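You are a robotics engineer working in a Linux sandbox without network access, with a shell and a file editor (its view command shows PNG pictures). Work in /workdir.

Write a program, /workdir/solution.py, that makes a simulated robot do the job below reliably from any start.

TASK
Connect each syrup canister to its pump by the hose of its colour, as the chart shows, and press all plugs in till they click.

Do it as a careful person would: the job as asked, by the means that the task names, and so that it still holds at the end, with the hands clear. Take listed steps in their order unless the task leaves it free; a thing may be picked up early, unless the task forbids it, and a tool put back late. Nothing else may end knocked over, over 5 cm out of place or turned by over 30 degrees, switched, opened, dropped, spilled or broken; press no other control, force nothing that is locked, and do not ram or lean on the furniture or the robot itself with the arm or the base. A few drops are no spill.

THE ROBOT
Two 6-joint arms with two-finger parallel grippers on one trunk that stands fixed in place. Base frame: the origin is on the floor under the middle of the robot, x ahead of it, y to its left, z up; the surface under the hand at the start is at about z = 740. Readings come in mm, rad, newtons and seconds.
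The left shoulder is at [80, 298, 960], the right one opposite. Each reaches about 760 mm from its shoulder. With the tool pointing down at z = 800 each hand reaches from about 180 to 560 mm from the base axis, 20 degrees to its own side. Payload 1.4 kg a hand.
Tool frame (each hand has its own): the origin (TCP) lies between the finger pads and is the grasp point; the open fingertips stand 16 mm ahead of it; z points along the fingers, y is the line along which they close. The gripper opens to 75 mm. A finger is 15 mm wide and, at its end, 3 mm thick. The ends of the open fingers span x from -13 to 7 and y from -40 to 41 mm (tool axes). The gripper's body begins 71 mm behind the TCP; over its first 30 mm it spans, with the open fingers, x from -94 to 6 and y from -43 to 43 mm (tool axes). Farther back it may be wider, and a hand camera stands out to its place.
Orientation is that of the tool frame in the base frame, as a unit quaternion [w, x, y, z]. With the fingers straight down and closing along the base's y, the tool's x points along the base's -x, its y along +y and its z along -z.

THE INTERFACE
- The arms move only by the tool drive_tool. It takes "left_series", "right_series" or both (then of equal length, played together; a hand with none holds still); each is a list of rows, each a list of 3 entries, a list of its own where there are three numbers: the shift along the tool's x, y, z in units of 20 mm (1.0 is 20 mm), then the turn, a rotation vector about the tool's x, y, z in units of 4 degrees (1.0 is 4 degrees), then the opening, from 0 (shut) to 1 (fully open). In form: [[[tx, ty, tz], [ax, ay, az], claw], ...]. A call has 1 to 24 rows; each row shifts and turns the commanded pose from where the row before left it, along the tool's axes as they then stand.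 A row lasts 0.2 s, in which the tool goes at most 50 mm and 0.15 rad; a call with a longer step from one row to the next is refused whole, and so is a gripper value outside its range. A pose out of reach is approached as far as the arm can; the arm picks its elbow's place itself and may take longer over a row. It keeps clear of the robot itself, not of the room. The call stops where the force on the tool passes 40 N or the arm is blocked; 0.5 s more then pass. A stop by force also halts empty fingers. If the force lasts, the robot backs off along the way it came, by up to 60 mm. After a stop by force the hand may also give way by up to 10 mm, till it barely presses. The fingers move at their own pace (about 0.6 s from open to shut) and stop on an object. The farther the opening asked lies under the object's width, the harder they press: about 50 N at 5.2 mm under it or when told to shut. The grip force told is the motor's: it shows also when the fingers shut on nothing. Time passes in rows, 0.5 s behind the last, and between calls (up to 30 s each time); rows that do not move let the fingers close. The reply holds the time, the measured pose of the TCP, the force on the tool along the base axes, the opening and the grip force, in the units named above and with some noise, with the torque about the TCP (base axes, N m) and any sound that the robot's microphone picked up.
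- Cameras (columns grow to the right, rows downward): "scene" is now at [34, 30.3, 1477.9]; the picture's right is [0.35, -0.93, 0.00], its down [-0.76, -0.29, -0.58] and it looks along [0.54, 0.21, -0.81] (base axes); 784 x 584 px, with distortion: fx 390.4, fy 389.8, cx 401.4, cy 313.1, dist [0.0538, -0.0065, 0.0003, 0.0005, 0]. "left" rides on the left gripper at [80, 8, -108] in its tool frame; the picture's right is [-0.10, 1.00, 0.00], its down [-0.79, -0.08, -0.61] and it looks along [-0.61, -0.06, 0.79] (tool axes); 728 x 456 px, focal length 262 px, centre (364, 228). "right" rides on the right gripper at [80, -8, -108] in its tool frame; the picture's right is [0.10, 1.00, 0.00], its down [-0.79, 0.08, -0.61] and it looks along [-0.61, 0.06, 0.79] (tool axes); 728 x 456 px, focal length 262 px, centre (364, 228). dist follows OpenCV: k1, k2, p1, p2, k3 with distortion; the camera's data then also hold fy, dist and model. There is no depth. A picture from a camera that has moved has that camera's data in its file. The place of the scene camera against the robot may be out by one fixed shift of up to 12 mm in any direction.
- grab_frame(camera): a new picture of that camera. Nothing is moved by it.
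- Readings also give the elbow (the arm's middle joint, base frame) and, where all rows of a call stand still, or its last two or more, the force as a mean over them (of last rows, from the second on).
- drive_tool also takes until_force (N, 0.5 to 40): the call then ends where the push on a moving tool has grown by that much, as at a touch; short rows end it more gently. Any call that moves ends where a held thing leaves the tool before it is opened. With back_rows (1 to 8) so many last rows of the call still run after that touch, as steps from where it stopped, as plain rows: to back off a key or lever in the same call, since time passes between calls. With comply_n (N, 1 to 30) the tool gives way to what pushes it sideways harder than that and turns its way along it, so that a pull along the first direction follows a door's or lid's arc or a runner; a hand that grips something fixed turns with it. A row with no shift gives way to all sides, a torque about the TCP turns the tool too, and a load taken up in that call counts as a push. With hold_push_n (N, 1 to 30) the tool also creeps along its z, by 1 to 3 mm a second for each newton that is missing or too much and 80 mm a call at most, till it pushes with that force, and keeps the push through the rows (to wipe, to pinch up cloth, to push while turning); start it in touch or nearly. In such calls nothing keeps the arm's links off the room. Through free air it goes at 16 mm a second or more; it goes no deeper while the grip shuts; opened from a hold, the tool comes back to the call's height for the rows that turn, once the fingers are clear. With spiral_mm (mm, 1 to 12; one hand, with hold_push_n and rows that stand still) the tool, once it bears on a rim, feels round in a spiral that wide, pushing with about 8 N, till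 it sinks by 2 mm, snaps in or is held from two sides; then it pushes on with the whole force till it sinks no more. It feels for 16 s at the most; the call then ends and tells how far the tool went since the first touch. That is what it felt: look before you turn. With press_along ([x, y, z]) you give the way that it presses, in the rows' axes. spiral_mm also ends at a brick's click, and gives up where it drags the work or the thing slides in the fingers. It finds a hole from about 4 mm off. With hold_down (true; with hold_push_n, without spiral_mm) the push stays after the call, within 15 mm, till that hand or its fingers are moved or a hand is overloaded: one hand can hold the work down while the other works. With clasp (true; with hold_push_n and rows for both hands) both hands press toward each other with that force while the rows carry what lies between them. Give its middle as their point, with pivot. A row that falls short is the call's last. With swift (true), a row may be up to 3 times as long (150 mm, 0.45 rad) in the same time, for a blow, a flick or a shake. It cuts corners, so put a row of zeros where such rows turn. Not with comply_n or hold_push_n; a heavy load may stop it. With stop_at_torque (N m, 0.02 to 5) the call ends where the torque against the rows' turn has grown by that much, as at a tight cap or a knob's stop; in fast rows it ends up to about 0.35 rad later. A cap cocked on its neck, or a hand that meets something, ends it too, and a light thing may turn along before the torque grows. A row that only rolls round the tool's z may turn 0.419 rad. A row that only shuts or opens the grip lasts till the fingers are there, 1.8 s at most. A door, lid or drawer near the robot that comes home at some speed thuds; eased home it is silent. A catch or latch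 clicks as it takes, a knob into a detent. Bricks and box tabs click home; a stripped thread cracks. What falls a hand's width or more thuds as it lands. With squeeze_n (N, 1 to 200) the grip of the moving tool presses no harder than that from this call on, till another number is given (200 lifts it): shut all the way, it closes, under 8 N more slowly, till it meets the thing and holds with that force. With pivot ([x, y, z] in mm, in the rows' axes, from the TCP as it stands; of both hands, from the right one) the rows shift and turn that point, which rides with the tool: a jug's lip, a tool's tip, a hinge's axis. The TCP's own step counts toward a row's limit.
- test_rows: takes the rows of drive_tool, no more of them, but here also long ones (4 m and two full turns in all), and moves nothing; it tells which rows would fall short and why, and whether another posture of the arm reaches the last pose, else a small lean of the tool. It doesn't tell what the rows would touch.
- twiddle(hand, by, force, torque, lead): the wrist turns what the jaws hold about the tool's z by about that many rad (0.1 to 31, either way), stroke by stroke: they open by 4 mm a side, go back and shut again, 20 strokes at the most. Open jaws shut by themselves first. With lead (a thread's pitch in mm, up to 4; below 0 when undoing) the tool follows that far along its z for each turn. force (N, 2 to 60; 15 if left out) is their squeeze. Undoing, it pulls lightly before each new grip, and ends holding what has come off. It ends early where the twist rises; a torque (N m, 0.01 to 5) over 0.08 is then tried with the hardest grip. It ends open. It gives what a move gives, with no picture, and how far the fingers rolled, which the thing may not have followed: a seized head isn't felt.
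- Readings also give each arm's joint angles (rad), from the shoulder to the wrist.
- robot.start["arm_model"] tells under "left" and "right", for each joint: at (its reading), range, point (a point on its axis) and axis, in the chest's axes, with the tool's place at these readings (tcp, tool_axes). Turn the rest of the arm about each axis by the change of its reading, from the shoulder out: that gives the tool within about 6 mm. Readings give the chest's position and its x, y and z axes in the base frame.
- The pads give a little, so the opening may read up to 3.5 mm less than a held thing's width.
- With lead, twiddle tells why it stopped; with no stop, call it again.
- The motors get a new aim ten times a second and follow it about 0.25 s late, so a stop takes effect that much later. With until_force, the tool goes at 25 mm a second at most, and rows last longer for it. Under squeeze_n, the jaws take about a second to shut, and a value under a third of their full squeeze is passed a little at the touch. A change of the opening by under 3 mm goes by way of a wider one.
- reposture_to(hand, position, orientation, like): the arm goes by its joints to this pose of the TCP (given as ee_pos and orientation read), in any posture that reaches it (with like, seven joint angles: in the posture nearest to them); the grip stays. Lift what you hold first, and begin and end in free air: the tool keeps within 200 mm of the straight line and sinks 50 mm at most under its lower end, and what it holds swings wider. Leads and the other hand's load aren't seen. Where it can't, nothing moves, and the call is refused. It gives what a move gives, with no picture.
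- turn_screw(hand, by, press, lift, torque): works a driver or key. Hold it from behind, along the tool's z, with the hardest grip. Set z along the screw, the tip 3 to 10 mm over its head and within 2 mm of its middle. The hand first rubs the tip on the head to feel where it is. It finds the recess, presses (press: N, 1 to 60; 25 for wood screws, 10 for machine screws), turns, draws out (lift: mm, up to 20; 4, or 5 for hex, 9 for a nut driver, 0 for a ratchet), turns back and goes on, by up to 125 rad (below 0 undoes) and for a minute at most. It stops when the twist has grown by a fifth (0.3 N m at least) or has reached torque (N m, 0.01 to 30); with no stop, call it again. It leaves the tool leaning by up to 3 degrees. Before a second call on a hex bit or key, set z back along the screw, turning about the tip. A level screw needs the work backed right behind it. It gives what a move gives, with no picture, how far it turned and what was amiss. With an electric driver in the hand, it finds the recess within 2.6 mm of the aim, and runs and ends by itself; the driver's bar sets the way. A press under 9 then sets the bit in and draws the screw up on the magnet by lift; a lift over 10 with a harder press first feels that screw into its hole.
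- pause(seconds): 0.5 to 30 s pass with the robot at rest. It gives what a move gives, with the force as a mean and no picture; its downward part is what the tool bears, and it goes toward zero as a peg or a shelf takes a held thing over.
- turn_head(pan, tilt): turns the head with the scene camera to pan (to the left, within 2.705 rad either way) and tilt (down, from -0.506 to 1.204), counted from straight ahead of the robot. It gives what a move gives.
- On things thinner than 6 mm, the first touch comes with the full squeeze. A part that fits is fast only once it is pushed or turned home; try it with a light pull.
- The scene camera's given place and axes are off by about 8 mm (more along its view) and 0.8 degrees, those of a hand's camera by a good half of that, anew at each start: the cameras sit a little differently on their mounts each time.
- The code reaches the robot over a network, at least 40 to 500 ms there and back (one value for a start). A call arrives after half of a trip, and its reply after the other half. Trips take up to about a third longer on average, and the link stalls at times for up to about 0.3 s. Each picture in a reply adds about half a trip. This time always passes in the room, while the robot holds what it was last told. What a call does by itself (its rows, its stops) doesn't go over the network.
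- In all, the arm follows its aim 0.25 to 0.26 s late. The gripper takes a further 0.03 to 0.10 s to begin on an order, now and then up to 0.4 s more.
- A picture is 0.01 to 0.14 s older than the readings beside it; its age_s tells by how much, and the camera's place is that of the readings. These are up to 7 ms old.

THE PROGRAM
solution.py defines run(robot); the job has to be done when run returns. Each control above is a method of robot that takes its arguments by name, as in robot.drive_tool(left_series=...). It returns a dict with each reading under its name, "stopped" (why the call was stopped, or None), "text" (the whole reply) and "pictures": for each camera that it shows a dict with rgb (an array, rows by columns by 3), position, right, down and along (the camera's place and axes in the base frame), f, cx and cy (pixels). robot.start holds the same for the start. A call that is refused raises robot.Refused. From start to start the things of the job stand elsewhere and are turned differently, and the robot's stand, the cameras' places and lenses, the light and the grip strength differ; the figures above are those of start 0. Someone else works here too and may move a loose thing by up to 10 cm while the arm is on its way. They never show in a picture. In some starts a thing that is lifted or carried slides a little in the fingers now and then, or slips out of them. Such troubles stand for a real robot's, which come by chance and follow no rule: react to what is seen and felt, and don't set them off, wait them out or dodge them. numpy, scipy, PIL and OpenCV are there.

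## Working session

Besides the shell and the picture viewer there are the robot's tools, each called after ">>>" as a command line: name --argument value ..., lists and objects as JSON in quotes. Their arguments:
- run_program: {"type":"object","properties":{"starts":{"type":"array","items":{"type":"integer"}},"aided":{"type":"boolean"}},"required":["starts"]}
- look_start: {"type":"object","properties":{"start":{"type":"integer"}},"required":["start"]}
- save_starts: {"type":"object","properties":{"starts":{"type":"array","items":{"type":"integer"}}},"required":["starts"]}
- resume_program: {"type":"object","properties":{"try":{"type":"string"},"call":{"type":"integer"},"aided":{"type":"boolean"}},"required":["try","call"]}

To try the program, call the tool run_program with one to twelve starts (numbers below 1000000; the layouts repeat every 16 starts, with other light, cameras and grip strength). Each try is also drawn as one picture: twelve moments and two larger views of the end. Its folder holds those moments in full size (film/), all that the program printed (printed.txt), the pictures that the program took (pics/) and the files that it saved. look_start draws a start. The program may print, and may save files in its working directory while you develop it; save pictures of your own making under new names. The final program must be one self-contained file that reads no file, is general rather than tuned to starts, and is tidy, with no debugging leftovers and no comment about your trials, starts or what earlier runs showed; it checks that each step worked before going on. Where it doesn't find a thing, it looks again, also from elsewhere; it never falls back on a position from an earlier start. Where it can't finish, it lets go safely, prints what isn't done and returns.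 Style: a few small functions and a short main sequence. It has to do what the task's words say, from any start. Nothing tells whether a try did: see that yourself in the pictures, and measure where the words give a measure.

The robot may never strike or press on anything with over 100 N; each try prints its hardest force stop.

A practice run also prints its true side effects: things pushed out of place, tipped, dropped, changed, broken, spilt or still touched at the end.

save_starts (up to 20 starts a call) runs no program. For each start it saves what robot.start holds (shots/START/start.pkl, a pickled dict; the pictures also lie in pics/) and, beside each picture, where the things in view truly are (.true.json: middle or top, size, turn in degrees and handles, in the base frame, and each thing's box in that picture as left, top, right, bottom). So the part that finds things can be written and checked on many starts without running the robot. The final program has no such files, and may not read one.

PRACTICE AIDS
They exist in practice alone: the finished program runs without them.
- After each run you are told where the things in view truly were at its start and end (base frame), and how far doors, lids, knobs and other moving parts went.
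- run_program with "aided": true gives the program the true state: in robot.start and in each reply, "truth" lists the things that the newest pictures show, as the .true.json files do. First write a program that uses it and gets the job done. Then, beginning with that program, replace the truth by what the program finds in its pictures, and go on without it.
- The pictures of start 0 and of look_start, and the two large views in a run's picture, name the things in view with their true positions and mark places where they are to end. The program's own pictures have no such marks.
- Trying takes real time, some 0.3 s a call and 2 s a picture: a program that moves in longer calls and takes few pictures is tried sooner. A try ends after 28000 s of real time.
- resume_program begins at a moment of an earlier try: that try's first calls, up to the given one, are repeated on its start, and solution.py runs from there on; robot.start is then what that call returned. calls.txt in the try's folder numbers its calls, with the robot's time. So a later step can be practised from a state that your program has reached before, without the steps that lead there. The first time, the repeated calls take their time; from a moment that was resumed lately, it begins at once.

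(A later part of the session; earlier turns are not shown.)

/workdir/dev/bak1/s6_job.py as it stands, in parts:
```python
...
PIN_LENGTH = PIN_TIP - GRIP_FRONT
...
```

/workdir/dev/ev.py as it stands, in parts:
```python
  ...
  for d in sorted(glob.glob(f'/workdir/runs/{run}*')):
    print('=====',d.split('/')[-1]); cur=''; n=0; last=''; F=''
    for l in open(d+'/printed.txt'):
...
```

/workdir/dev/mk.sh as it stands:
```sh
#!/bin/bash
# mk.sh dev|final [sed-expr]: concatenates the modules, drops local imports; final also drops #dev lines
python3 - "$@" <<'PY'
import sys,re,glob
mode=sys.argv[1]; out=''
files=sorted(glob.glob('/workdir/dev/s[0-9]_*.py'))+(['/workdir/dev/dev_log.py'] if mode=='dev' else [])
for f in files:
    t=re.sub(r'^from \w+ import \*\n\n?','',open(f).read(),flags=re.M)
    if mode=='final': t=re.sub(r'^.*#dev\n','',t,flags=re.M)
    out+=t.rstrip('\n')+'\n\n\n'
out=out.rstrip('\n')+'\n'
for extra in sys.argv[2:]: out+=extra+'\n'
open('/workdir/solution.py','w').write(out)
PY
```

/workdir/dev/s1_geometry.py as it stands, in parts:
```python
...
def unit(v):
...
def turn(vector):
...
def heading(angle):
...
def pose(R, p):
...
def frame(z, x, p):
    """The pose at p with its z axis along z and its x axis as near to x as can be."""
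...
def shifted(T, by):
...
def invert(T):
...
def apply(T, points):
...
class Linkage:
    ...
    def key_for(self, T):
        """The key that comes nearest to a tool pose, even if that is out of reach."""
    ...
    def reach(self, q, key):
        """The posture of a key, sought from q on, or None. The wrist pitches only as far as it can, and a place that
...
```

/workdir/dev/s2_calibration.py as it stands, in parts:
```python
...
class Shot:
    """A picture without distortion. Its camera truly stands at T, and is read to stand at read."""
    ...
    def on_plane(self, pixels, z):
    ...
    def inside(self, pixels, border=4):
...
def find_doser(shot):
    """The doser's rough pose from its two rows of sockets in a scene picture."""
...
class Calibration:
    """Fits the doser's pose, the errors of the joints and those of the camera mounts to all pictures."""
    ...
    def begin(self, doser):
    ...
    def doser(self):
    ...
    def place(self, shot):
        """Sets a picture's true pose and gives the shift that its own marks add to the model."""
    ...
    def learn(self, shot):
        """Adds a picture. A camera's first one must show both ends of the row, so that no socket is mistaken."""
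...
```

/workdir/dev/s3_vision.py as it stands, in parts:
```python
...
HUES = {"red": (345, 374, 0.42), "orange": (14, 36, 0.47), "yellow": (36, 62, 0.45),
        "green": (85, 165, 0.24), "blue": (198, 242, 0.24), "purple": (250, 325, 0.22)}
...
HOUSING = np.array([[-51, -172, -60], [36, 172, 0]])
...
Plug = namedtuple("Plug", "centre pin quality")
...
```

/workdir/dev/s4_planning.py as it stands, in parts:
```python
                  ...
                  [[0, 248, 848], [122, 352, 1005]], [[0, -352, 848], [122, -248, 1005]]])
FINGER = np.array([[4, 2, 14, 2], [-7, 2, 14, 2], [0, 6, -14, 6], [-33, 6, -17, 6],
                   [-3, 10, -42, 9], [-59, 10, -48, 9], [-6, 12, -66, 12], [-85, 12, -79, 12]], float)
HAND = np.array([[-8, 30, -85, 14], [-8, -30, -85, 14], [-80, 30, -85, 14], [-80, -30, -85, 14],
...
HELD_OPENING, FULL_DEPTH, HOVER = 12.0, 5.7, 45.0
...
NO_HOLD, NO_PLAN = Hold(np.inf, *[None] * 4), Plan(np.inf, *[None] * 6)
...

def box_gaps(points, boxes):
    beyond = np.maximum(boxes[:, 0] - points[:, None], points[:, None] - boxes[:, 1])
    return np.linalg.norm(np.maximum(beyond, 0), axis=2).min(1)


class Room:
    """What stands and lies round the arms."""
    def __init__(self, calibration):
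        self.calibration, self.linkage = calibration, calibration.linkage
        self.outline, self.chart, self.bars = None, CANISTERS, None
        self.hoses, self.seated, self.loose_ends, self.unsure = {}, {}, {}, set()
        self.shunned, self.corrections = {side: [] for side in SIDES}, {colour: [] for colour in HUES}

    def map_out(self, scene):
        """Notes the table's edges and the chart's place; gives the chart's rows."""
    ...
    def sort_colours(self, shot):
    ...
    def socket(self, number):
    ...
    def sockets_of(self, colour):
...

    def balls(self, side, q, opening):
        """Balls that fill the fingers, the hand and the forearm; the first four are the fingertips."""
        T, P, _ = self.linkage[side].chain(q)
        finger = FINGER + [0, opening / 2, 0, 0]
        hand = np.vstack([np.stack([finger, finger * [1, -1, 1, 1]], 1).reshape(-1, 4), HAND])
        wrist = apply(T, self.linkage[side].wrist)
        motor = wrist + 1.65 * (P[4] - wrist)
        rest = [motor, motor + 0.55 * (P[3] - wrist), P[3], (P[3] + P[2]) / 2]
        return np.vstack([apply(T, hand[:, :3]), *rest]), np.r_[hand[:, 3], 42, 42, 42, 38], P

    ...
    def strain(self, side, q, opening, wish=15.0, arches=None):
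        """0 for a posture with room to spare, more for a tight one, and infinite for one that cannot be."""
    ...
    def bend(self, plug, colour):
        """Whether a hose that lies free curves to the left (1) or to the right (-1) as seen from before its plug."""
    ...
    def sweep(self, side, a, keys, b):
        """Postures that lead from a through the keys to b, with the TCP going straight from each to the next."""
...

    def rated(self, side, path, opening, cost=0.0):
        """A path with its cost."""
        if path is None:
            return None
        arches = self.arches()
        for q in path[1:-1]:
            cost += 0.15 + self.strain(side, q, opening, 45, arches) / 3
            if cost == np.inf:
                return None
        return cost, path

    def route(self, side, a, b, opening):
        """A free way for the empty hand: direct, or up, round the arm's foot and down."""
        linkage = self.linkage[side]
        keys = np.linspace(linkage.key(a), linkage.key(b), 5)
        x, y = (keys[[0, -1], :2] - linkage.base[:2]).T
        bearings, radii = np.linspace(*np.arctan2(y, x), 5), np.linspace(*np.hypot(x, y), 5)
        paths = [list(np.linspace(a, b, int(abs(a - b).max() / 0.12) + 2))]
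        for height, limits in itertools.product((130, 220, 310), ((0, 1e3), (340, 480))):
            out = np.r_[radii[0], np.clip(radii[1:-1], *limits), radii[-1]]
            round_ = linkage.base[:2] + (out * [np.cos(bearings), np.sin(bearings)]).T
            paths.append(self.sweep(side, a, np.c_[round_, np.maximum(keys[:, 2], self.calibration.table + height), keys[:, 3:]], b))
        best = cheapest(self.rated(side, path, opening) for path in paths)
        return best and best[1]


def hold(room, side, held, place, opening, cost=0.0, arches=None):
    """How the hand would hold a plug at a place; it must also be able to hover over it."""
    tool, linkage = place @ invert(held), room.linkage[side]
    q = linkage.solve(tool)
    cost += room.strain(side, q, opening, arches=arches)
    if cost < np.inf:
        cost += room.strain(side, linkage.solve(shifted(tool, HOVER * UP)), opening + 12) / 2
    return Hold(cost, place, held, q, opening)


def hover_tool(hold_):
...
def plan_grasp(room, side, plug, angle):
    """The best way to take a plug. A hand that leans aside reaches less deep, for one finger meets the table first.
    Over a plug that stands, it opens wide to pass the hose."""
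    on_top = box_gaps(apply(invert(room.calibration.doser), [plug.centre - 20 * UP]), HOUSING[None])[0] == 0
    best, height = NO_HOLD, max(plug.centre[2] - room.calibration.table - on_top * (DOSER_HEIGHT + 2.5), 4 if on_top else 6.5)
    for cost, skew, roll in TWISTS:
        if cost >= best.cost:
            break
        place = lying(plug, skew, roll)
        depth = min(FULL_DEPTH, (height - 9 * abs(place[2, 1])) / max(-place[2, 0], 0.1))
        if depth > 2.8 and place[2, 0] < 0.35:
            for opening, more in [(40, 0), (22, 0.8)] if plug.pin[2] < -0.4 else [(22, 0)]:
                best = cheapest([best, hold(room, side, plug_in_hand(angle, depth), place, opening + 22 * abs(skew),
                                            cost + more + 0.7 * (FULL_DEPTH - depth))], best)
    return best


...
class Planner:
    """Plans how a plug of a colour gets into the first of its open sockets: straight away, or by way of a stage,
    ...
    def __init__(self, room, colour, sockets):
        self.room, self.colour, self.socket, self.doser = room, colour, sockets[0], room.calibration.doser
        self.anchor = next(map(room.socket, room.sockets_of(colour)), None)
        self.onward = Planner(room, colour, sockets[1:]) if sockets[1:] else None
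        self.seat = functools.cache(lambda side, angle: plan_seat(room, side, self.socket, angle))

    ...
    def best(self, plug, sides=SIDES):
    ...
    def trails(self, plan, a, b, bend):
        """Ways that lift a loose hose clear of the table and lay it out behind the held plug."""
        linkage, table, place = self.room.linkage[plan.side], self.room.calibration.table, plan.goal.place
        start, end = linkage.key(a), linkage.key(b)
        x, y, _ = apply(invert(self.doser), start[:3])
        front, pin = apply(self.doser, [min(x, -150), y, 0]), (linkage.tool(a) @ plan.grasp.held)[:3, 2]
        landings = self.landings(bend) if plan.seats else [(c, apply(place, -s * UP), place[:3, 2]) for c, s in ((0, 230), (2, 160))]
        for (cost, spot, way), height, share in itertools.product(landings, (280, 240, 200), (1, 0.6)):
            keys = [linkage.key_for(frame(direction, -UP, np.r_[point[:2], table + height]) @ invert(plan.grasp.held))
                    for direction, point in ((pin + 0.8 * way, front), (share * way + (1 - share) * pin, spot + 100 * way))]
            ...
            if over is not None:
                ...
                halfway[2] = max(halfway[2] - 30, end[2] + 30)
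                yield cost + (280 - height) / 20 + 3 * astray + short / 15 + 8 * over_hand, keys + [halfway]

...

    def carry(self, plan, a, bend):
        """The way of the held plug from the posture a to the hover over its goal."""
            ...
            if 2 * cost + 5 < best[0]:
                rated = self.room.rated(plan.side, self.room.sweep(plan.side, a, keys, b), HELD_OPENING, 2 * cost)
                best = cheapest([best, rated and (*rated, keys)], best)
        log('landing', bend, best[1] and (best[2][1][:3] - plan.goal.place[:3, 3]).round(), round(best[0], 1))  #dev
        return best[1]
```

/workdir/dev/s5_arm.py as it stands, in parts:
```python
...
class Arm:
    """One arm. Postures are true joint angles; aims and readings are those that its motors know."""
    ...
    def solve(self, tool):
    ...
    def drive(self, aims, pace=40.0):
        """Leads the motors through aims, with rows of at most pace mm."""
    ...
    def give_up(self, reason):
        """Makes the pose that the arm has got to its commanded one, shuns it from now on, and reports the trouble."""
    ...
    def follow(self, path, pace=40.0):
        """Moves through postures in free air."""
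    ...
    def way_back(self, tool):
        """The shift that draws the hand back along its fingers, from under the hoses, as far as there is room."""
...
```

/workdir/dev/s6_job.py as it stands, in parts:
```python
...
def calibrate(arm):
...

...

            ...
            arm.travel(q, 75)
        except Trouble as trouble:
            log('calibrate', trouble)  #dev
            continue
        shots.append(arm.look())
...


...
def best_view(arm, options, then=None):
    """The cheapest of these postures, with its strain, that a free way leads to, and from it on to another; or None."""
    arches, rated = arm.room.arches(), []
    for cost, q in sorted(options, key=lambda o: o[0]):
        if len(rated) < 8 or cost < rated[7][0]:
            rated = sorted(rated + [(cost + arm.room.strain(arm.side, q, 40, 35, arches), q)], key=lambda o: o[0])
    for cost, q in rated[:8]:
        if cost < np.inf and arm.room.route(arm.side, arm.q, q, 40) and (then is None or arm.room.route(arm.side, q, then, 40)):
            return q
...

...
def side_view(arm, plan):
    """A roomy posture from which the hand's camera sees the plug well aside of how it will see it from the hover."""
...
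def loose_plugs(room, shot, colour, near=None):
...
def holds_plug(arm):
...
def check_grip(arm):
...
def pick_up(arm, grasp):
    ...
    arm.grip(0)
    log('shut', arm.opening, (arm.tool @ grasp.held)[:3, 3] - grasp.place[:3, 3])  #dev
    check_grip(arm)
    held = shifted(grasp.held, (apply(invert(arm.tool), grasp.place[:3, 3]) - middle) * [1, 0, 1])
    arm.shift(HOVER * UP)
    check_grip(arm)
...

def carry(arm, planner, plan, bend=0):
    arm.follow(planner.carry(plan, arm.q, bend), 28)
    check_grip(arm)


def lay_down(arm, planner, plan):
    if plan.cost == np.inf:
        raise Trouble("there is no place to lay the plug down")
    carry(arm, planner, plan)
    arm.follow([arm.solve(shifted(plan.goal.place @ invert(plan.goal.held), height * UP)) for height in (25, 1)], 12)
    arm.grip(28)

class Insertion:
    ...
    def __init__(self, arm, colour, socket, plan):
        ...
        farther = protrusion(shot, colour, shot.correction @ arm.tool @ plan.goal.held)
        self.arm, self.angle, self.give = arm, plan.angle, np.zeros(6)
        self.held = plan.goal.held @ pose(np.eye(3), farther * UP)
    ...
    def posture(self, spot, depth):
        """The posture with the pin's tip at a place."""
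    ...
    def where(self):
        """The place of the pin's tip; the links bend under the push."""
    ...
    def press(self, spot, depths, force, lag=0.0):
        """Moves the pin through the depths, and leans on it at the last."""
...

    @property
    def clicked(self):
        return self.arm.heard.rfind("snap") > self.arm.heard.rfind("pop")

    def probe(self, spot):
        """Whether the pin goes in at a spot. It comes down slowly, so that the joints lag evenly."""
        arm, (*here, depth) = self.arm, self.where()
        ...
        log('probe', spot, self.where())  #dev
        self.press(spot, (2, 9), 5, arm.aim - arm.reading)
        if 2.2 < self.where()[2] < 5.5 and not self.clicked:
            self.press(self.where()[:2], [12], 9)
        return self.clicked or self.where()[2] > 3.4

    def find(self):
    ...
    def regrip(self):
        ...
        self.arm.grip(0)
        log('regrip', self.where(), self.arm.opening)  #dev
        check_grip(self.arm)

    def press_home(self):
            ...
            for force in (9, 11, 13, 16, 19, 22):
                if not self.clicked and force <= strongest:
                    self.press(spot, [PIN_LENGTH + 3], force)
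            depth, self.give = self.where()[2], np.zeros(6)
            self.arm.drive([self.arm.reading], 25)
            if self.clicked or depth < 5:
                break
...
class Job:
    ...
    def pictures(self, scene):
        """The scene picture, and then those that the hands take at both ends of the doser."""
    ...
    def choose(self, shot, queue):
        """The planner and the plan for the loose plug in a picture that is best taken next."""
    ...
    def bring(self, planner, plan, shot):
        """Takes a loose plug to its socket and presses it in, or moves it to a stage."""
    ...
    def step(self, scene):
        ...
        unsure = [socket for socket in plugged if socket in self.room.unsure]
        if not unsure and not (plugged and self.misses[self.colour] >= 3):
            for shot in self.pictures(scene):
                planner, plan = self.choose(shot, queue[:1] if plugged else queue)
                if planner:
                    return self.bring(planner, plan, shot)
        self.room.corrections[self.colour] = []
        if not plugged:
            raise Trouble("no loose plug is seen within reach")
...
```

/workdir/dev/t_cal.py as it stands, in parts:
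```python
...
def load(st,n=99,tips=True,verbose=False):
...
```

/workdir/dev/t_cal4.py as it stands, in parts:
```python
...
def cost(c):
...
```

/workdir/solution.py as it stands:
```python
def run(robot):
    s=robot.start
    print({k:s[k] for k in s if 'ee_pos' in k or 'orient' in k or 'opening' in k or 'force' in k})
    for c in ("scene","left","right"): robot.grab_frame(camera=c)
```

View /tmp/m.png

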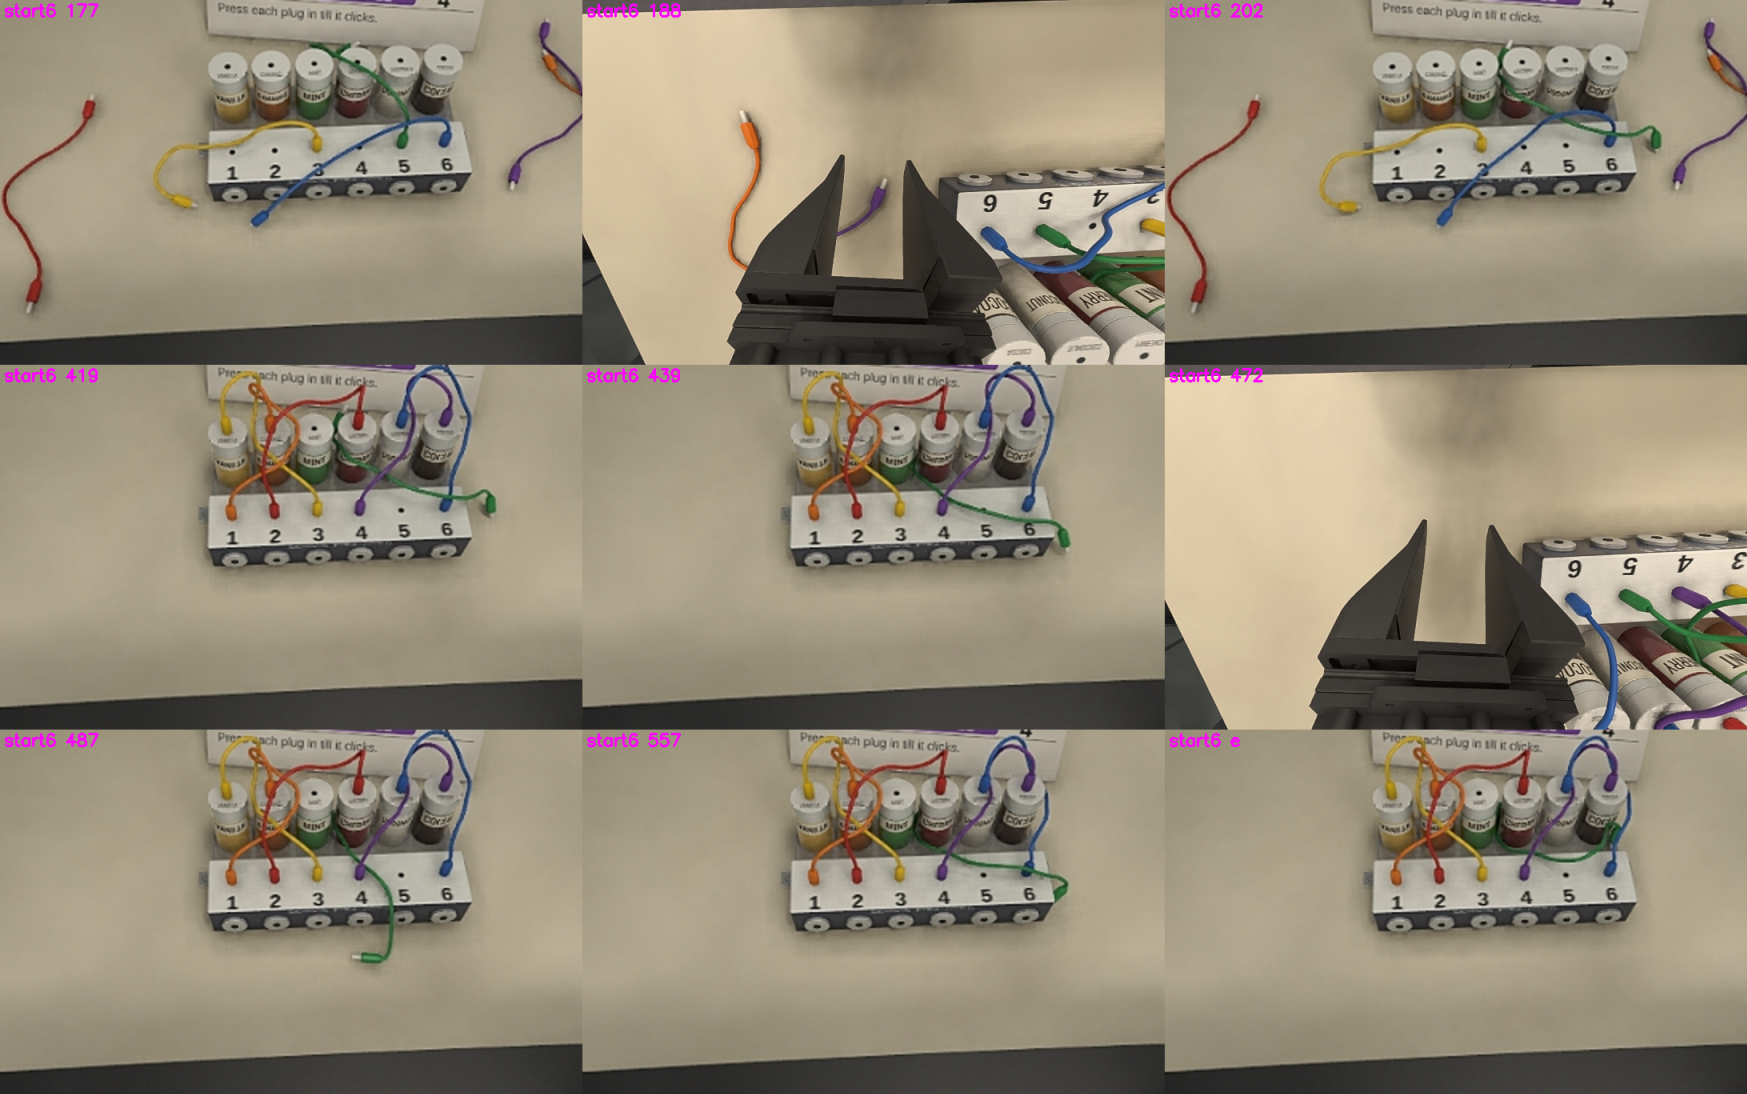

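```bash
cd /workdir/dev; python3 - <<'EOF'
import re
def sub(f,a,b,n=1):
    t=open(f).read(); assert t.count(a)>=1,(f,a); open(f,'w').write(t.replace(a,b) if n==0 else t.replace(a,b,n))
f='s4_planning.py'
sub(f,'''FINGER = np.array([[4, 2, 14, 2], [-7, 2, 14, 2], [0, 6, -14, 6], [-33, 6, -17, 6],
                   [-3, 10, -42, 9], [-59, 10, -48, 9], [-6, 12, -66, 12], [-85, 12, -79, 12]], float)''',
'''FINGER = np.array([[4, 2, 14, 2], [-7, 2, 14, 2], [0, 6, -14, 6], [-33, 6, -17, 6], [-46, 8, -32, 8], [-3, 10, -42, 9],
                   [-31, 10, -45, 9], [-59, 10, -48, 9], [-72, 11, -63, 10], [-6, 12, -66, 12], [-85, 12, -79, 12]], float)''')
sub(f,'''def box_gaps(points, boxes):
    beyond = np.maximum(boxes[:, 0] - points[:, None], points[:, None] - boxes[:, 1])
    return np.linalg.norm(np.maximum(beyond, 0), axis=2).min(1)''',
'''def box_gaps(points, boxes):
    """How far each point is from the nearest box; negative inside."""
    beyond = np.maximum(boxes[:, 0] - points[:, None], points[:, None] - boxes[:, 1])
    return (np.linalg.norm(np.maximum(beyond, 0), axis=2) + np.minimum(beyond.max(2), 0)).min(1)''')
sub(f,"self.hoses, self.seated, self.loose_ends, self.unsure = {}, {}, {}, set()","self.hoses, self.seated, self.loose_ends, self.unsure, self.snagged = {}, {}, {}, set(), set()")
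sub(f,'''    def balls(self''','''    def thickets(self, carried=None):
        """Boxes in the doser's frame that hold whatever may rise from the sockets, but for the hose that is carried."""
        boxes = [HOUSING]
        for colour in set(self.seated.values()) - {carried}:
            ends = MARKS[self.sockets_of(colour)]
            low, high = ends.min(0), ends.max(0)
            if high[2] > 0:
                boxes.append([[-20, low[1] - 70, -1e3], [160, high[1] + 70, 155]])
            elif colour in self.loose_ends:
                line = np.linspace(low, apply(invert(self.calibration.doser), self.loose_ends[colour]), 10)[:7]
                boxes += [[[x - 30, y - 30, -1e3], [x + 30, y + 30, z + 85]] for x, y, z in line]
            else:
                boxes.append([[-150, low[1] - 200, -1e3], [50, low[1] + 200, 85]])
        return np.array(boxes)

    def tangle(self, side, q, thickets):
        """How deep the arm gets among the hoses in a posture."""
        centres, radii, _ = self.balls(side, q, 40)
        return max(0, 15 - (box_gaps(apply(invert(self.calibration.doser), centres), thickets) - radii).min())

    def balls(self''')
sub(f,'''    def rated(self, side, path, opening, cost=0.0):
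        """A path with its cost."""
        if path is None:
            return None
        arches = self.arches()
        for q in path[1:-1]:
            cost += 0.15 + self.strain(side, q, opening, 45, arches) / 3
''','''    def rated(self, side, path, opening, cost=0.0, carried=None):
        """A path with its cost."""
        if path is None:
            return None
        thickets = self.thickets(carried)
        for q in path[1:-1]:
            cost += 0.15 + self.strain(side, q, opening, 45) / 3 + self.tangle(side, q, thickets) / (30 if carried else 8)
''')
sub(f,"paths = [list(np.linspace(a, b, int(abs(a - b).max() / 0.12) + 2))]","paths = [list(np.linspace(a, b, int(abs(a - b).max() / 0.08) + 2))]")
sub(f,"itertools.product((130, 220, 310), ((0, 1e3), (340, 480)))","itertools.product((130, 200, 270, 330), ((0, 1e3), (340, 480)))")
sub(f,'''    """How the hand would hold a plug at a place; it must also be able to hover over it."""''','''    """How the hand would hold a plug at a place; it must also be able to come down to it."""''')
sub(f,'''    if cost < np.inf:
        cost += room.strain(side, linkage.solve(shifted(tool, HOVER * UP)), opening + 12) / 2
''','''    for height, wider in ((HOVER, 12), (30, 6), (15, 0)):
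        if cost < np.inf:
            cost += room.strain(side, linkage.solve(shifted(tool, height * UP)), opening + wider) / 5
''')
sub(f,"HOUSING[None])[0] == 0","HOUSING[None])[0] < 0")
sub(f,"cost + more + 0.7 * (FULL_DEPTH - depth)","cost + more + 0.4 * (FULL_DEPTH - depth) * (1 + FULL_DEPTH - depth)")
sub(f,"self.room, self.colour, self.socket, self.doser = room, colour, sockets[0], room.calibration.doser","self.room, self.colour, self.doser = room, colour, room.calibration.doser\n        self.socket, self.last = sockets[0], sockets[-1]")
sub(f,'''        """Ways that lift a loose hose clear of the table and lay it out behind the held plug."""''','''        """Ways that lift a loose hose clear of the table and lay it out behind the held plug. One that may be caught
        between the canisters is first drawn up from there."""''')
sub(f,'''        landings = self.landings(bend) if plan.seats''','''        lift = [np.r_[point[:2], table + height, start[3:]] for point, height in
                ((start, 200), (self.room.socket(self.last), 430), (front, 430)) if self.colour in self.room.snagged]
        landings = self.landings(bend) if plan.seats''')
sub(f,"8 * over_hand, keys + [halfway]","8 * over_hand, lift + keys + [halfway]")
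sub(f,"HELD_OPENING, 2 * cost)","HELD_OPENING, 2 * cost, self.colour)")
sub(f,"(best[2][1][:3] - plan.goal.place[:3, 3])","(best[2][-2][:3] - plan.goal.place[:3, 3])")
f='s6_job.py'
sub(f,'''    arches, rated = arm.room.arches(), []''','''    room, thickets, rated = arm.room, arm.room.thickets(), []''')
sub(f,'''            rated = sorted(rated + [(cost + arm.room.strain(arm.side, q, 40, 35, arches), q)], key=lambda o: o[0])''',
'''            cost += room.strain(arm.side, q, 40, 35) + room.tangle(arm.side, q, thickets) / 15
            rated = sorted(rated + [(cost, q)], key=lambda o: o[0])''')
sub(f,"if cost < np.inf and arm.room.route(arm.side, arm.q, q, 40) and (then is None or arm.room.route(arm.side, q, then, 40)):","if cost < np.inf and room.route(arm.side, arm.q, q, 40) and (then is None or room.route(arm.side, q, then, 40)):")
sub(f,'''    log('shut', arm.opening, (arm.tool @ grasp.held)[:3, 3] - grasp.place[:3, 3])  #dev
    check_grip(arm)
''','''    log('shut', arm.opening, (arm.tool @ grasp.held)[:3, 3] - grasp.place[:3, 3])  #dev
    if not holds_plug(arm):
        arm.give_up(f"the {arm.side} hand has missed the plug")
''')
sub(f,'''def carry(arm, planner, plan, bend=0):
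    arm.follow(planner.carry(plan, arm.q, bend), 28)
    check_grip(arm)
''','''def carry(arm, planner, plan, bend=0):
    """Takes the held plug to the hover over its goal. If it is lost on the way, its hose may be caught."""
    try:
        arm.follow(planner.carry(plan, arm.q, bend), 28)
        check_grip(arm)
    except Trouble:
        if not holds_plug(arm):
            arm.room.snagged.add(planner.colour)
        raise
    arm.room.snagged.discard(planner.colour)
''')
sub(f,'''        self.press(spot, (2, 9), 5, arm.aim - arm.reading)
        if 2.2 < self.where()[2] < 5.5 and not self.clicked:
            self.press(self.where()[:2], [12], 9)
''','''        self.press(spot, (2, 9), 5, arm.aim - arm.reading)
        self.entry = self.where()[:2]
        if 2.2 < self.where()[2] < 5.5 and not self.clicked:
            self.press(self.entry, [12], 9)
''')
sub(f,"self.arm, self.angle, self.give = arm, plan.angle, np.zeros(6)","self.arm, self.angle, self.give, self.entry = arm, plan.angle, np.zeros(6), None")
sub(f,'''    def probe(self''','''    @property
    def tipped(self):
        """Whether the hand has wandered since the pin went in, as it does when the plug turns over in the fingers."""
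        return np.linalg.norm(self.where()[:2] - self.entry) > 4.8

    def probe(self''')
sub(f,'''        log('regrip', self.where(), self.arm.opening)  #dev
''','''        self.entry = self.where()[:2]
        log('regrip', self.where(), self.arm.opening)  #dev
''')
sub(f,'''                if not self.clicked and force <= strongest:
                    self.press(spot, [PIN_LENGTH + 3], force)
            depth, self.give = self.where()[2], np.zeros(6)
            self.arm.drive([self.arm.reading], 25)
            if self.clicked or depth < 5:''','''                if force <= strongest and not (self.clicked or self.tipped):
                    self.press(spot, [PIN_LENGTH + 3], force)
            stands, self.give = self.where()[2] > 6.5 and not self.tipped, np.zeros(6)
            self.arm.drive([self.arm.reading], 25)
            if self.clicked or not stands:''')
sub(f,'''        if not unsure and not (plugged and self.misses[self.colour] >= 3):
            for shot in self.pictures(scene):
                planner, plan = self.choose(shot, queue[:1] if plugged else queue)
                if planner:
                    return self.bring(planner, plan, shot)
''','''        if not unsure and not (plugged and self.misses[self.colour] >= 3):
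            for shot in self.pictures(scene):
                planner, plan = self.choose(shot, queue[:1] if plugged else queue)
                if planner:
                    return self.bring(planner, plan, shot)
            self.room.snagged.add(self.colour)
''')
sub(f,'''            except Trouble as trouble:
                print(trouble)
                self.failures''','''            except (Trouble, ValueError) as trouble:
                print(trouble)
                self.failures''')
EOF
cat t_plan.py | head -30
```

```text
from t_vis import *
from s4_planning import *
JOB=[('green',4,8),('red',1,9),('orange',0,7),('blue',5,10),('yellow',2,6),('purple',3,11)]
def world(st):
    start=pickle.load(open(f'../shots/{st}/start.pkl','rb')); c=Calibration(start); sc=Shot('scene',start['pictures']['scene'])
    c.begin(find_doser(sc)); c.learn(sc); room=Room(c); room.outline=find_table(sc,c.doser); sort_colours(sc,c.doser,room.outline)
    for col in HUES:
        v,u=np.nonzero(sc.colours[col]>.5); room.hoses[col]=sc.on_plane(np.c_[u,v],c.table+3)
    return c,sc,room
def show(p,room):
    if p is None: return 'NONE'
    g=apply(invert(room.calibration.doser),p.goal.place[:3,3]); d=p.goal.place[:3,0 if p.seats else 2]
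    return '%s %s a%d cost %.1f (g %.1f, s %.1f) goal (%d,%d) dir %d'%('direct' if p.seats else 'STAGE',p.side,np.degrees(p.angle).round(),p.cost,p.grasp.cost,p.goal.cost,g[0],g[1],np.degrees(np.arctan2(d[1],d[0])).round())
if __name__=='__main__':
  for st in range(16):
    c,sc,room=world(st); TR=truth(st); print(st,c.x[:3])
    for col,pump,lid in JOB:
        t=time.time(); pl=Planner(room,col,pump)
        ps=sorted(find_plugs(sc,col,c.doser,[]),key=lambda p:p.centre[0])
        ps=[p for p in ps if p.pin[0]<0][:1] or [Plug(np.r_[t_[1][:2],c.table+6.5],t_[2],1) for t_ in TR if t_[0]==col and t_[2][0]<0]
        if not ps: print('  ',col,'unseen')
        else:
            b=pl.best(ps[0])
            if b is None or not b.seats or b.cost>3:
                print('  ',col,ps[0].centre[:2].round(),show(b,room),'%.1fs'%(time.time()-t),[(p.centre[:2].round(),show(pl.best(p),room)) for p in find_plugs(sc,col,c.doser,[]) if p.pin[0]>0 and b is None])
        room.seated[pump]=col; room.hoses.pop(col); pl=Planner(room,col,lid); t=time.time(); S=pl.find_stages()
        if 0: print(['%s %.1f %d'%(s[0],pl.seats[s,np.radians(55)].cost,np.degrees(np.arctan2(*pl.seats[s,np.radians(55)].place[1::-1,0]))) for s in SIDES if pl.seats[s,np.radians(55)].cost<99],len(S),S and ('%.1f'%S[0][0],(apply(invert(c.doser),S[0][1].centre)-MARKS[pump])[:2].round(),np.degrees(np.arctan2(*S[0][1].pin[1::-1])).round()),'%.1fs'%(time.time()-t))
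        room.seated[lid]=col
```

```bash
cd /workdir/dev; cat > t_plan.py <<'EOF'
from t_vis import *
from s4_planning import *
JOB=[('green',4,8),('red',1,9),('orange',0,7),('blue',5,10),('yellow',2,6),('purple',3,11)]
def world(st):
    start=pickle.load(open(f'../shots/{st}/start.pkl','rb')); c=Calibration(start); sc=Shot('scene',start['pictures']['scene'])
    c.begin(find_doser(sc)); c.learn(sc); room=Room(c); room.map_out(sc); room.sort_colours(sc)
    for col in HUES:
        v,u=np.nonzero(sc.colours[col]>.5); room.hoses[col]=sc.on_plane(np.c_[u,v],c.table+3)
    return c,sc,room
EOF
cat > t_job.py <<'EOF'
from t_plan import *
from s6_job import *
import s6_job, s4_planning
exec(open('dev_log.py').read())
s4_planning.log=s6_job.log=lambda *a,**k:None
class Mock:
    def __init__(s,start): s.start=start
def prof(room,side,path):
    if not path: return 'NOWAY'
    th=room.thickets(); return '%d:%s'%(len(path),','.join('%d'%room.tangle(side,q,th) for q in path if room.tangle(side,q,th)>15))
for st in map(int,sys.argv[1:]):
    try: c,sc,room=world(st)
    except Trouble as e: print(st,e); continue
    start=pickle.load(open(f'../shots/{st}/start.pkl','rb'))
    arms={s:Arm(Mock(start),s,room) for s in SIDES}
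    park={s:arms[s].solve(frame(-UP,[0,-o,0],[110,560*o,1010])) for s,o in zip(SIDES,(1,-1))}
    def away(plan):
        arm=arms[plan.side]; tool=plan.goal.place@invert(plan.goal.held); q=arm.linkage.solve(shifted(tool,arm.way_back(tool)+35*UP))
        return prof(room,plan.side,room.route(plan.side,q,park[plan.side],30)) if q is not None else 'far'
    print(st,c.x[:2].round())
    for col,pump,lid in JOB:
        t=time.time(); pl=Planner(room,col,[pump,lid]); ps=[p for p in loose_plugs(room,sc,col) if p.pin[0]<0]
        plan=pl.best(ps[0]) if ps else NO_PLAN
        if plan.cost<np.inf:
            arm=arms[plan.side]; arm.reading=park[plan.side]; sv=side_view(arm,plan); a=arm.solve(hover_tool(plan.grasp)); bend=room.bend(ps[0],col)
            path=pl.carry(plan,a,bend); room.snagged.add(col); high=pl.carry(plan,a,bend); room.snagged.clear()
            print('  ',col[:3],plan.seats and 'd' or 'STAGE',plan.side[0],'%.1f'%plan.cost,'carry',path and len(path),high and len(high),end=' ')
            room.seated[pump]=col; room.hoses[col]=room.hoses[col][:0]
            if plan.seats:
                print('away',away(plan),end=' ')
                out=c.doser[:3,:3]@heading(bend*np.radians(110)); plug=Plug(room.socket(pump)*[1,1,0]+(c.table+15)*UP+255*out,unit(out-UP),1)
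                pl=Planner(room,col,[lid]); plan=pl.best(plug); room.loose_ends={col:plug.centre}
                if plan.cost<np.inf:
                    arm=arms[plan.side]; arm.reading=park[plan.side]; sv=side_view(arm,plan); a=arm.solve(hover_tool(plan.grasp))
                    print('| B',plan.side[0],plan.seats and 'd' or 'STAGE','%.1f'%plan.cost,prof(room,plan.side,room.route(plan.side,park[plan.side],sv,40)),prof(room,plan.side,room.route(plan.side,sv,a,40)),end=' ')
                    room.loose_ends={}; path=pl.carry(plan,a,0); room.seated[lid]=col; print('carry',path and len(path),'away',away(plan) if plan.seats else '',end='')
                else: print('B none',end='')
            print(' %.0fs'%(time.time()-t))
        else: print('  ',col,'none',len(ps))
        room.seated[pump]=room.seated[lid]=col; room.loose_ends={}
EOF
(timeout 550 python3 t_job.py 9 13 > /tmp/a.txt 2>&1 &  timeout 550 python3 t_job.py 6 11 > /tmp/b.txt 2>&1; wait); cat /tmp/a.txt /tmp/b.txt | cut -c1-200
```

```text
9 [341. 180.]
   gre d r 2.7 carry 18 None away 34:47,40 | B r d 0.0 21: 10: carry 17 away 36:20 3s
   red d l 0.8 carry 24 54 away 23:26 | B l d 2.1 14: 7:16 carry 21 away 24:20 5s
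   ora d r 1.0 carry 32 None away 44:47,41,31,23 | B l d 2.9 27: 13: carry 20 away 17: 4s
   blue none 1
   yel d l 0.8 carry 23 44 away 23:26 | B l d 0.7 12: 18: carry 14 away 17:20 4s
   pur d r 1.3 carry 23 44 away 38:45,32,32,27 | B r d 0.5 26: 14: carry 14 away 28:20 5s
13 [404.  12.]
   gre d r 3.2 carry 21 43 away 26:35 | B r d 0.0 18: 11: carry 17 away 31:20 4s
   red d l 0.4 carry 22 49 away 25: | B l d 1.8 18: 11: carry 21 away 31:20 5s
   ora d r 0.4 carry 30 None away 37: | B r d 1.4 29: 9: carry 15 away 35:20 4s
   blu d l 0.5 carry 26 52 away 37: | B l d 1.3 30: 9: carry 15 away 31:20 6s
   yel d l 1.0 carry 24 40 away 29:34 | B l d 0.5 20: 18: carry 14 away 23:20 4s
   pur d r 1.0 carry 24 41 away 29:34 | B r d 0.5 21: 18: carry 14 away 23:20 4s
6 [402. -80.]
   gre d r 5.0 carry 20 42 away 22:34 | B r d 0.0 17: 10: carry 17 away 27:20 4s
   red d l 0.4 carry 24 None away 29: | B l d 1.9 20: 14: carry 18 away 31:20 3s
   ora d r 0.4 carry 31 64 away 33: | B r d 1.1 27: 14: carry 17 away 31:20 6s
   blu d l 1.7 carry 25 None away 38: | B r d 1.3 32: 10: carry 19 away 22:20 4s
   yel d l 0.9 carry 22 38 away 32:34 | B l d 0.5 21: 18: carry 14 away 25:20 5s
   pur d r 0.9 carry 23 39 away 26:34 | B r d 0.5 16: 18: carry 14 away 20:20 4s
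11 [440. 227.]
   green none 1
   red d l 0.6 carry 25 57 away 17:19 | B l d 1.8 10: 14: carry 23 away 26:20 5s
   ora STAGE r 5.6 carry 28 None  2s
   blu STAGE l 5.6 carry 29 50  3s
   yel d l 0.5 carry 25 47 away 21: | B l d 0.5 12: 18: carry 14 away 19:20 5s
   pur d r 1.3 carry 20 None away 38:19 | B r d 0.5 27: 15: carry 14 away 31:20 4s
```

```bash
cd /workdir/dev; python3 - <<'EOF'
def sub(f,a,b,n=1):
    t=open(f).read(); assert t.count(a)>=1,(f,a); open(f,'w').write(t.replace(a,b) if n==0 else t.replace(a,b,n))
f='s4_planning.py'
sub(f,'''        """Ways that lift a loose hose clear of the table and lay it out behind the held plug. One that may be caught
        between the canisters is first drawn up from there."""''','''        """Ways that lift a loose hose clear of the table and lay it out behind the held plug."""''')
sub(f,'''        lift = [np.r_[point[:2], table + height, start[3:]] for point, height in
                ((start, 200), (self.room.socket(self.last), 430), (front, 430)) if self.colour in self.room.snagged]
''','')
sub(f,"8 * over_hand, lift + keys + [halfway]","8 * over_hand, keys + [halfway]")
sub(f,'''    def carry(self, plan, a, bend):''','''    def unhook(self, side, a):
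        """A way that draws a hose up from between the canisters, where it may be caught, and brings it forward."""
        linkage, over = self.room.linkage[side], self.room.socket(self.last)
        start, front = linkage.key(a), over - 240 * self.doser[:3, 0]
        for height, bearing in itertools.product(self.room.calibration.table + np.array([430, 390, 350]), (0, -0.6, 0.6)):
            tool = frame(turn(bearing * UP) @ (over - linkage.base) * [1, 1, 0] - 200 * UP, -UP, np.r_[over[:2], height])
            keys = [start + [0, 0, 150, 0, 0, 0], linkage.key_for(tool), linkage.key_for(pose(tool[:3, :3], np.r_[front[:2], height]))]
            end = linkage.reach(a, keys[-1])
            if end is not None and self.room.rated(side, self.room.sweep(side, a, keys[:-1], end), HELD_OPENING):
                return self.room.sweep(side, a, keys[:-1], end)
        return [a]

    def carry(self, plan, a, bend):''')
f='s6_job.py'
sub(f,'''    try:
        arm.follow(planner.carry(plan, arm.q, bend), 28)
''','''    try:
        if planner.colour in arm.room.snagged and planner.anchor is None:
            arm.follow(planner.unhook(arm.side, arm.q), 15)
        arm.follow(planner.carry(plan, arm.q, bend), 28)
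''')
t=open('t_job.py').read()
t=t.replace("room.snagged.add(col); high=pl.carry(plan,a,bend); room.snagged.clear()","high=pl.unhook(plan.side,a); more=pl.carry(plan,high[-1],bend)").replace("high and len(high),end","len(high),int(max(arm.linkage.tool(q)[2,3] for q in high)),more and len(more),end")
open('t_job.py','w').write(t)
EOF
(timeout 550 python3 t_job.py 9 13 > /tmp/a.txt 2>&1 &  timeout 550 python3 t_job.py 6 11 > /tmp/b.txt 2>&1; wait); cat /tmp/a.txt /tmp/b.txt | cut -c1-48
```

```text
9 [341. 180.]
   gre d r 2.7 carry 18 25 1169 24 away 34:47,40
   red d l 0.8 carry 24 29 1169 21 away 23:26 | 
   ora d r 1.0 carry 32 31 1169 21 away 44:47,41
   blue none 1
   yel d l 0.8 carry 23 25 1169 23 away 23:26 | 
   pur d r 1.3 carry 23 25 1169 20 away 38:45,32
13 [404.  12.]
   gre d r 3.2 carry 21 25 1169 23 away 26:35 | 
   red d l 0.4 carry 22 28 1169 22 away 25: | B 
   ora d r 0.4 carry 30 30 1169 18 away 37: | B 
   blu d l 0.5 carry 26 27 1169 18 away 37: | B 
   yel d l 1.0 carry 24 22 1169 20 away 29:34 | 
   pur d r 1.0 carry 24 23 1169 20 away 29:34 | 
6 [402. -80.]
   gre d r 5.0 carry 20 25 1171 22 away 22:34 | 
   red d l 0.4 carry 24 30 1171 22 away 29: | B 
   ora d r 0.4 carry 31 30 1171 18 away 33: | B 
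   blu d l 1.7 carry 25 26 1171 20 away 38: | B 
   yel d l 0.9 carry 22 22 1171 20 away 32:34 | 
   pur d r 0.9 carry 23 22 1171 19 away 26:34 | 
11 [440. 227.]
   green none 1
   red d l 0.6 carry 25 30 1170 21 away 17:19 | 
   ora STAGE r 5.6 carry 28 32 1170 18  3s
   blu STAGE l 5.6 carry 29 25 1170 20  2s
   yel d l 0.5 carry 25 25 1170 20 away 21: | B 
   pur d r 1.3 carry 20 24 1170 20 away 38:19 | 
```

```bash
cd /workdir; cat >> dev/dev_log.py <<'EOF'
import builtins
def print(*a):
    with open('log.txt', 'a') as f: builtins.print(*a, file=f)
    if 'connected' in str(a[0]): builtins.print(*a)
EOF
sed -i "s#    print('=====',d.split('/')\[-1\]); #    import os,shutil\n    if os.path.exists(d+'/log.txt'): shutil.copy(d+'/log.txt',d+'/printed.txt')\n    print('=====',d.split('/')[-1]); #" dev/ev.py; sed -n 4,9p dev/ev.py; dev/mk.sh dev "MOST_STEPS=30"; python3 -c "import solution" && echo ok
```

```text
  for d in sorted(glob.glob(f'/workdir/runs/{run}*')):
    import os,shutil
    if os.path.exists(d+'/log.txt'): shutil.copy(d+'/log.txt',d+'/printed.txt')
    print('=====',d.split('/')[-1]); cur=''; n=0; last=''; F=''
    for l in open(d+'/printed.txt'):
        l=l.rstrip()
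ok
```

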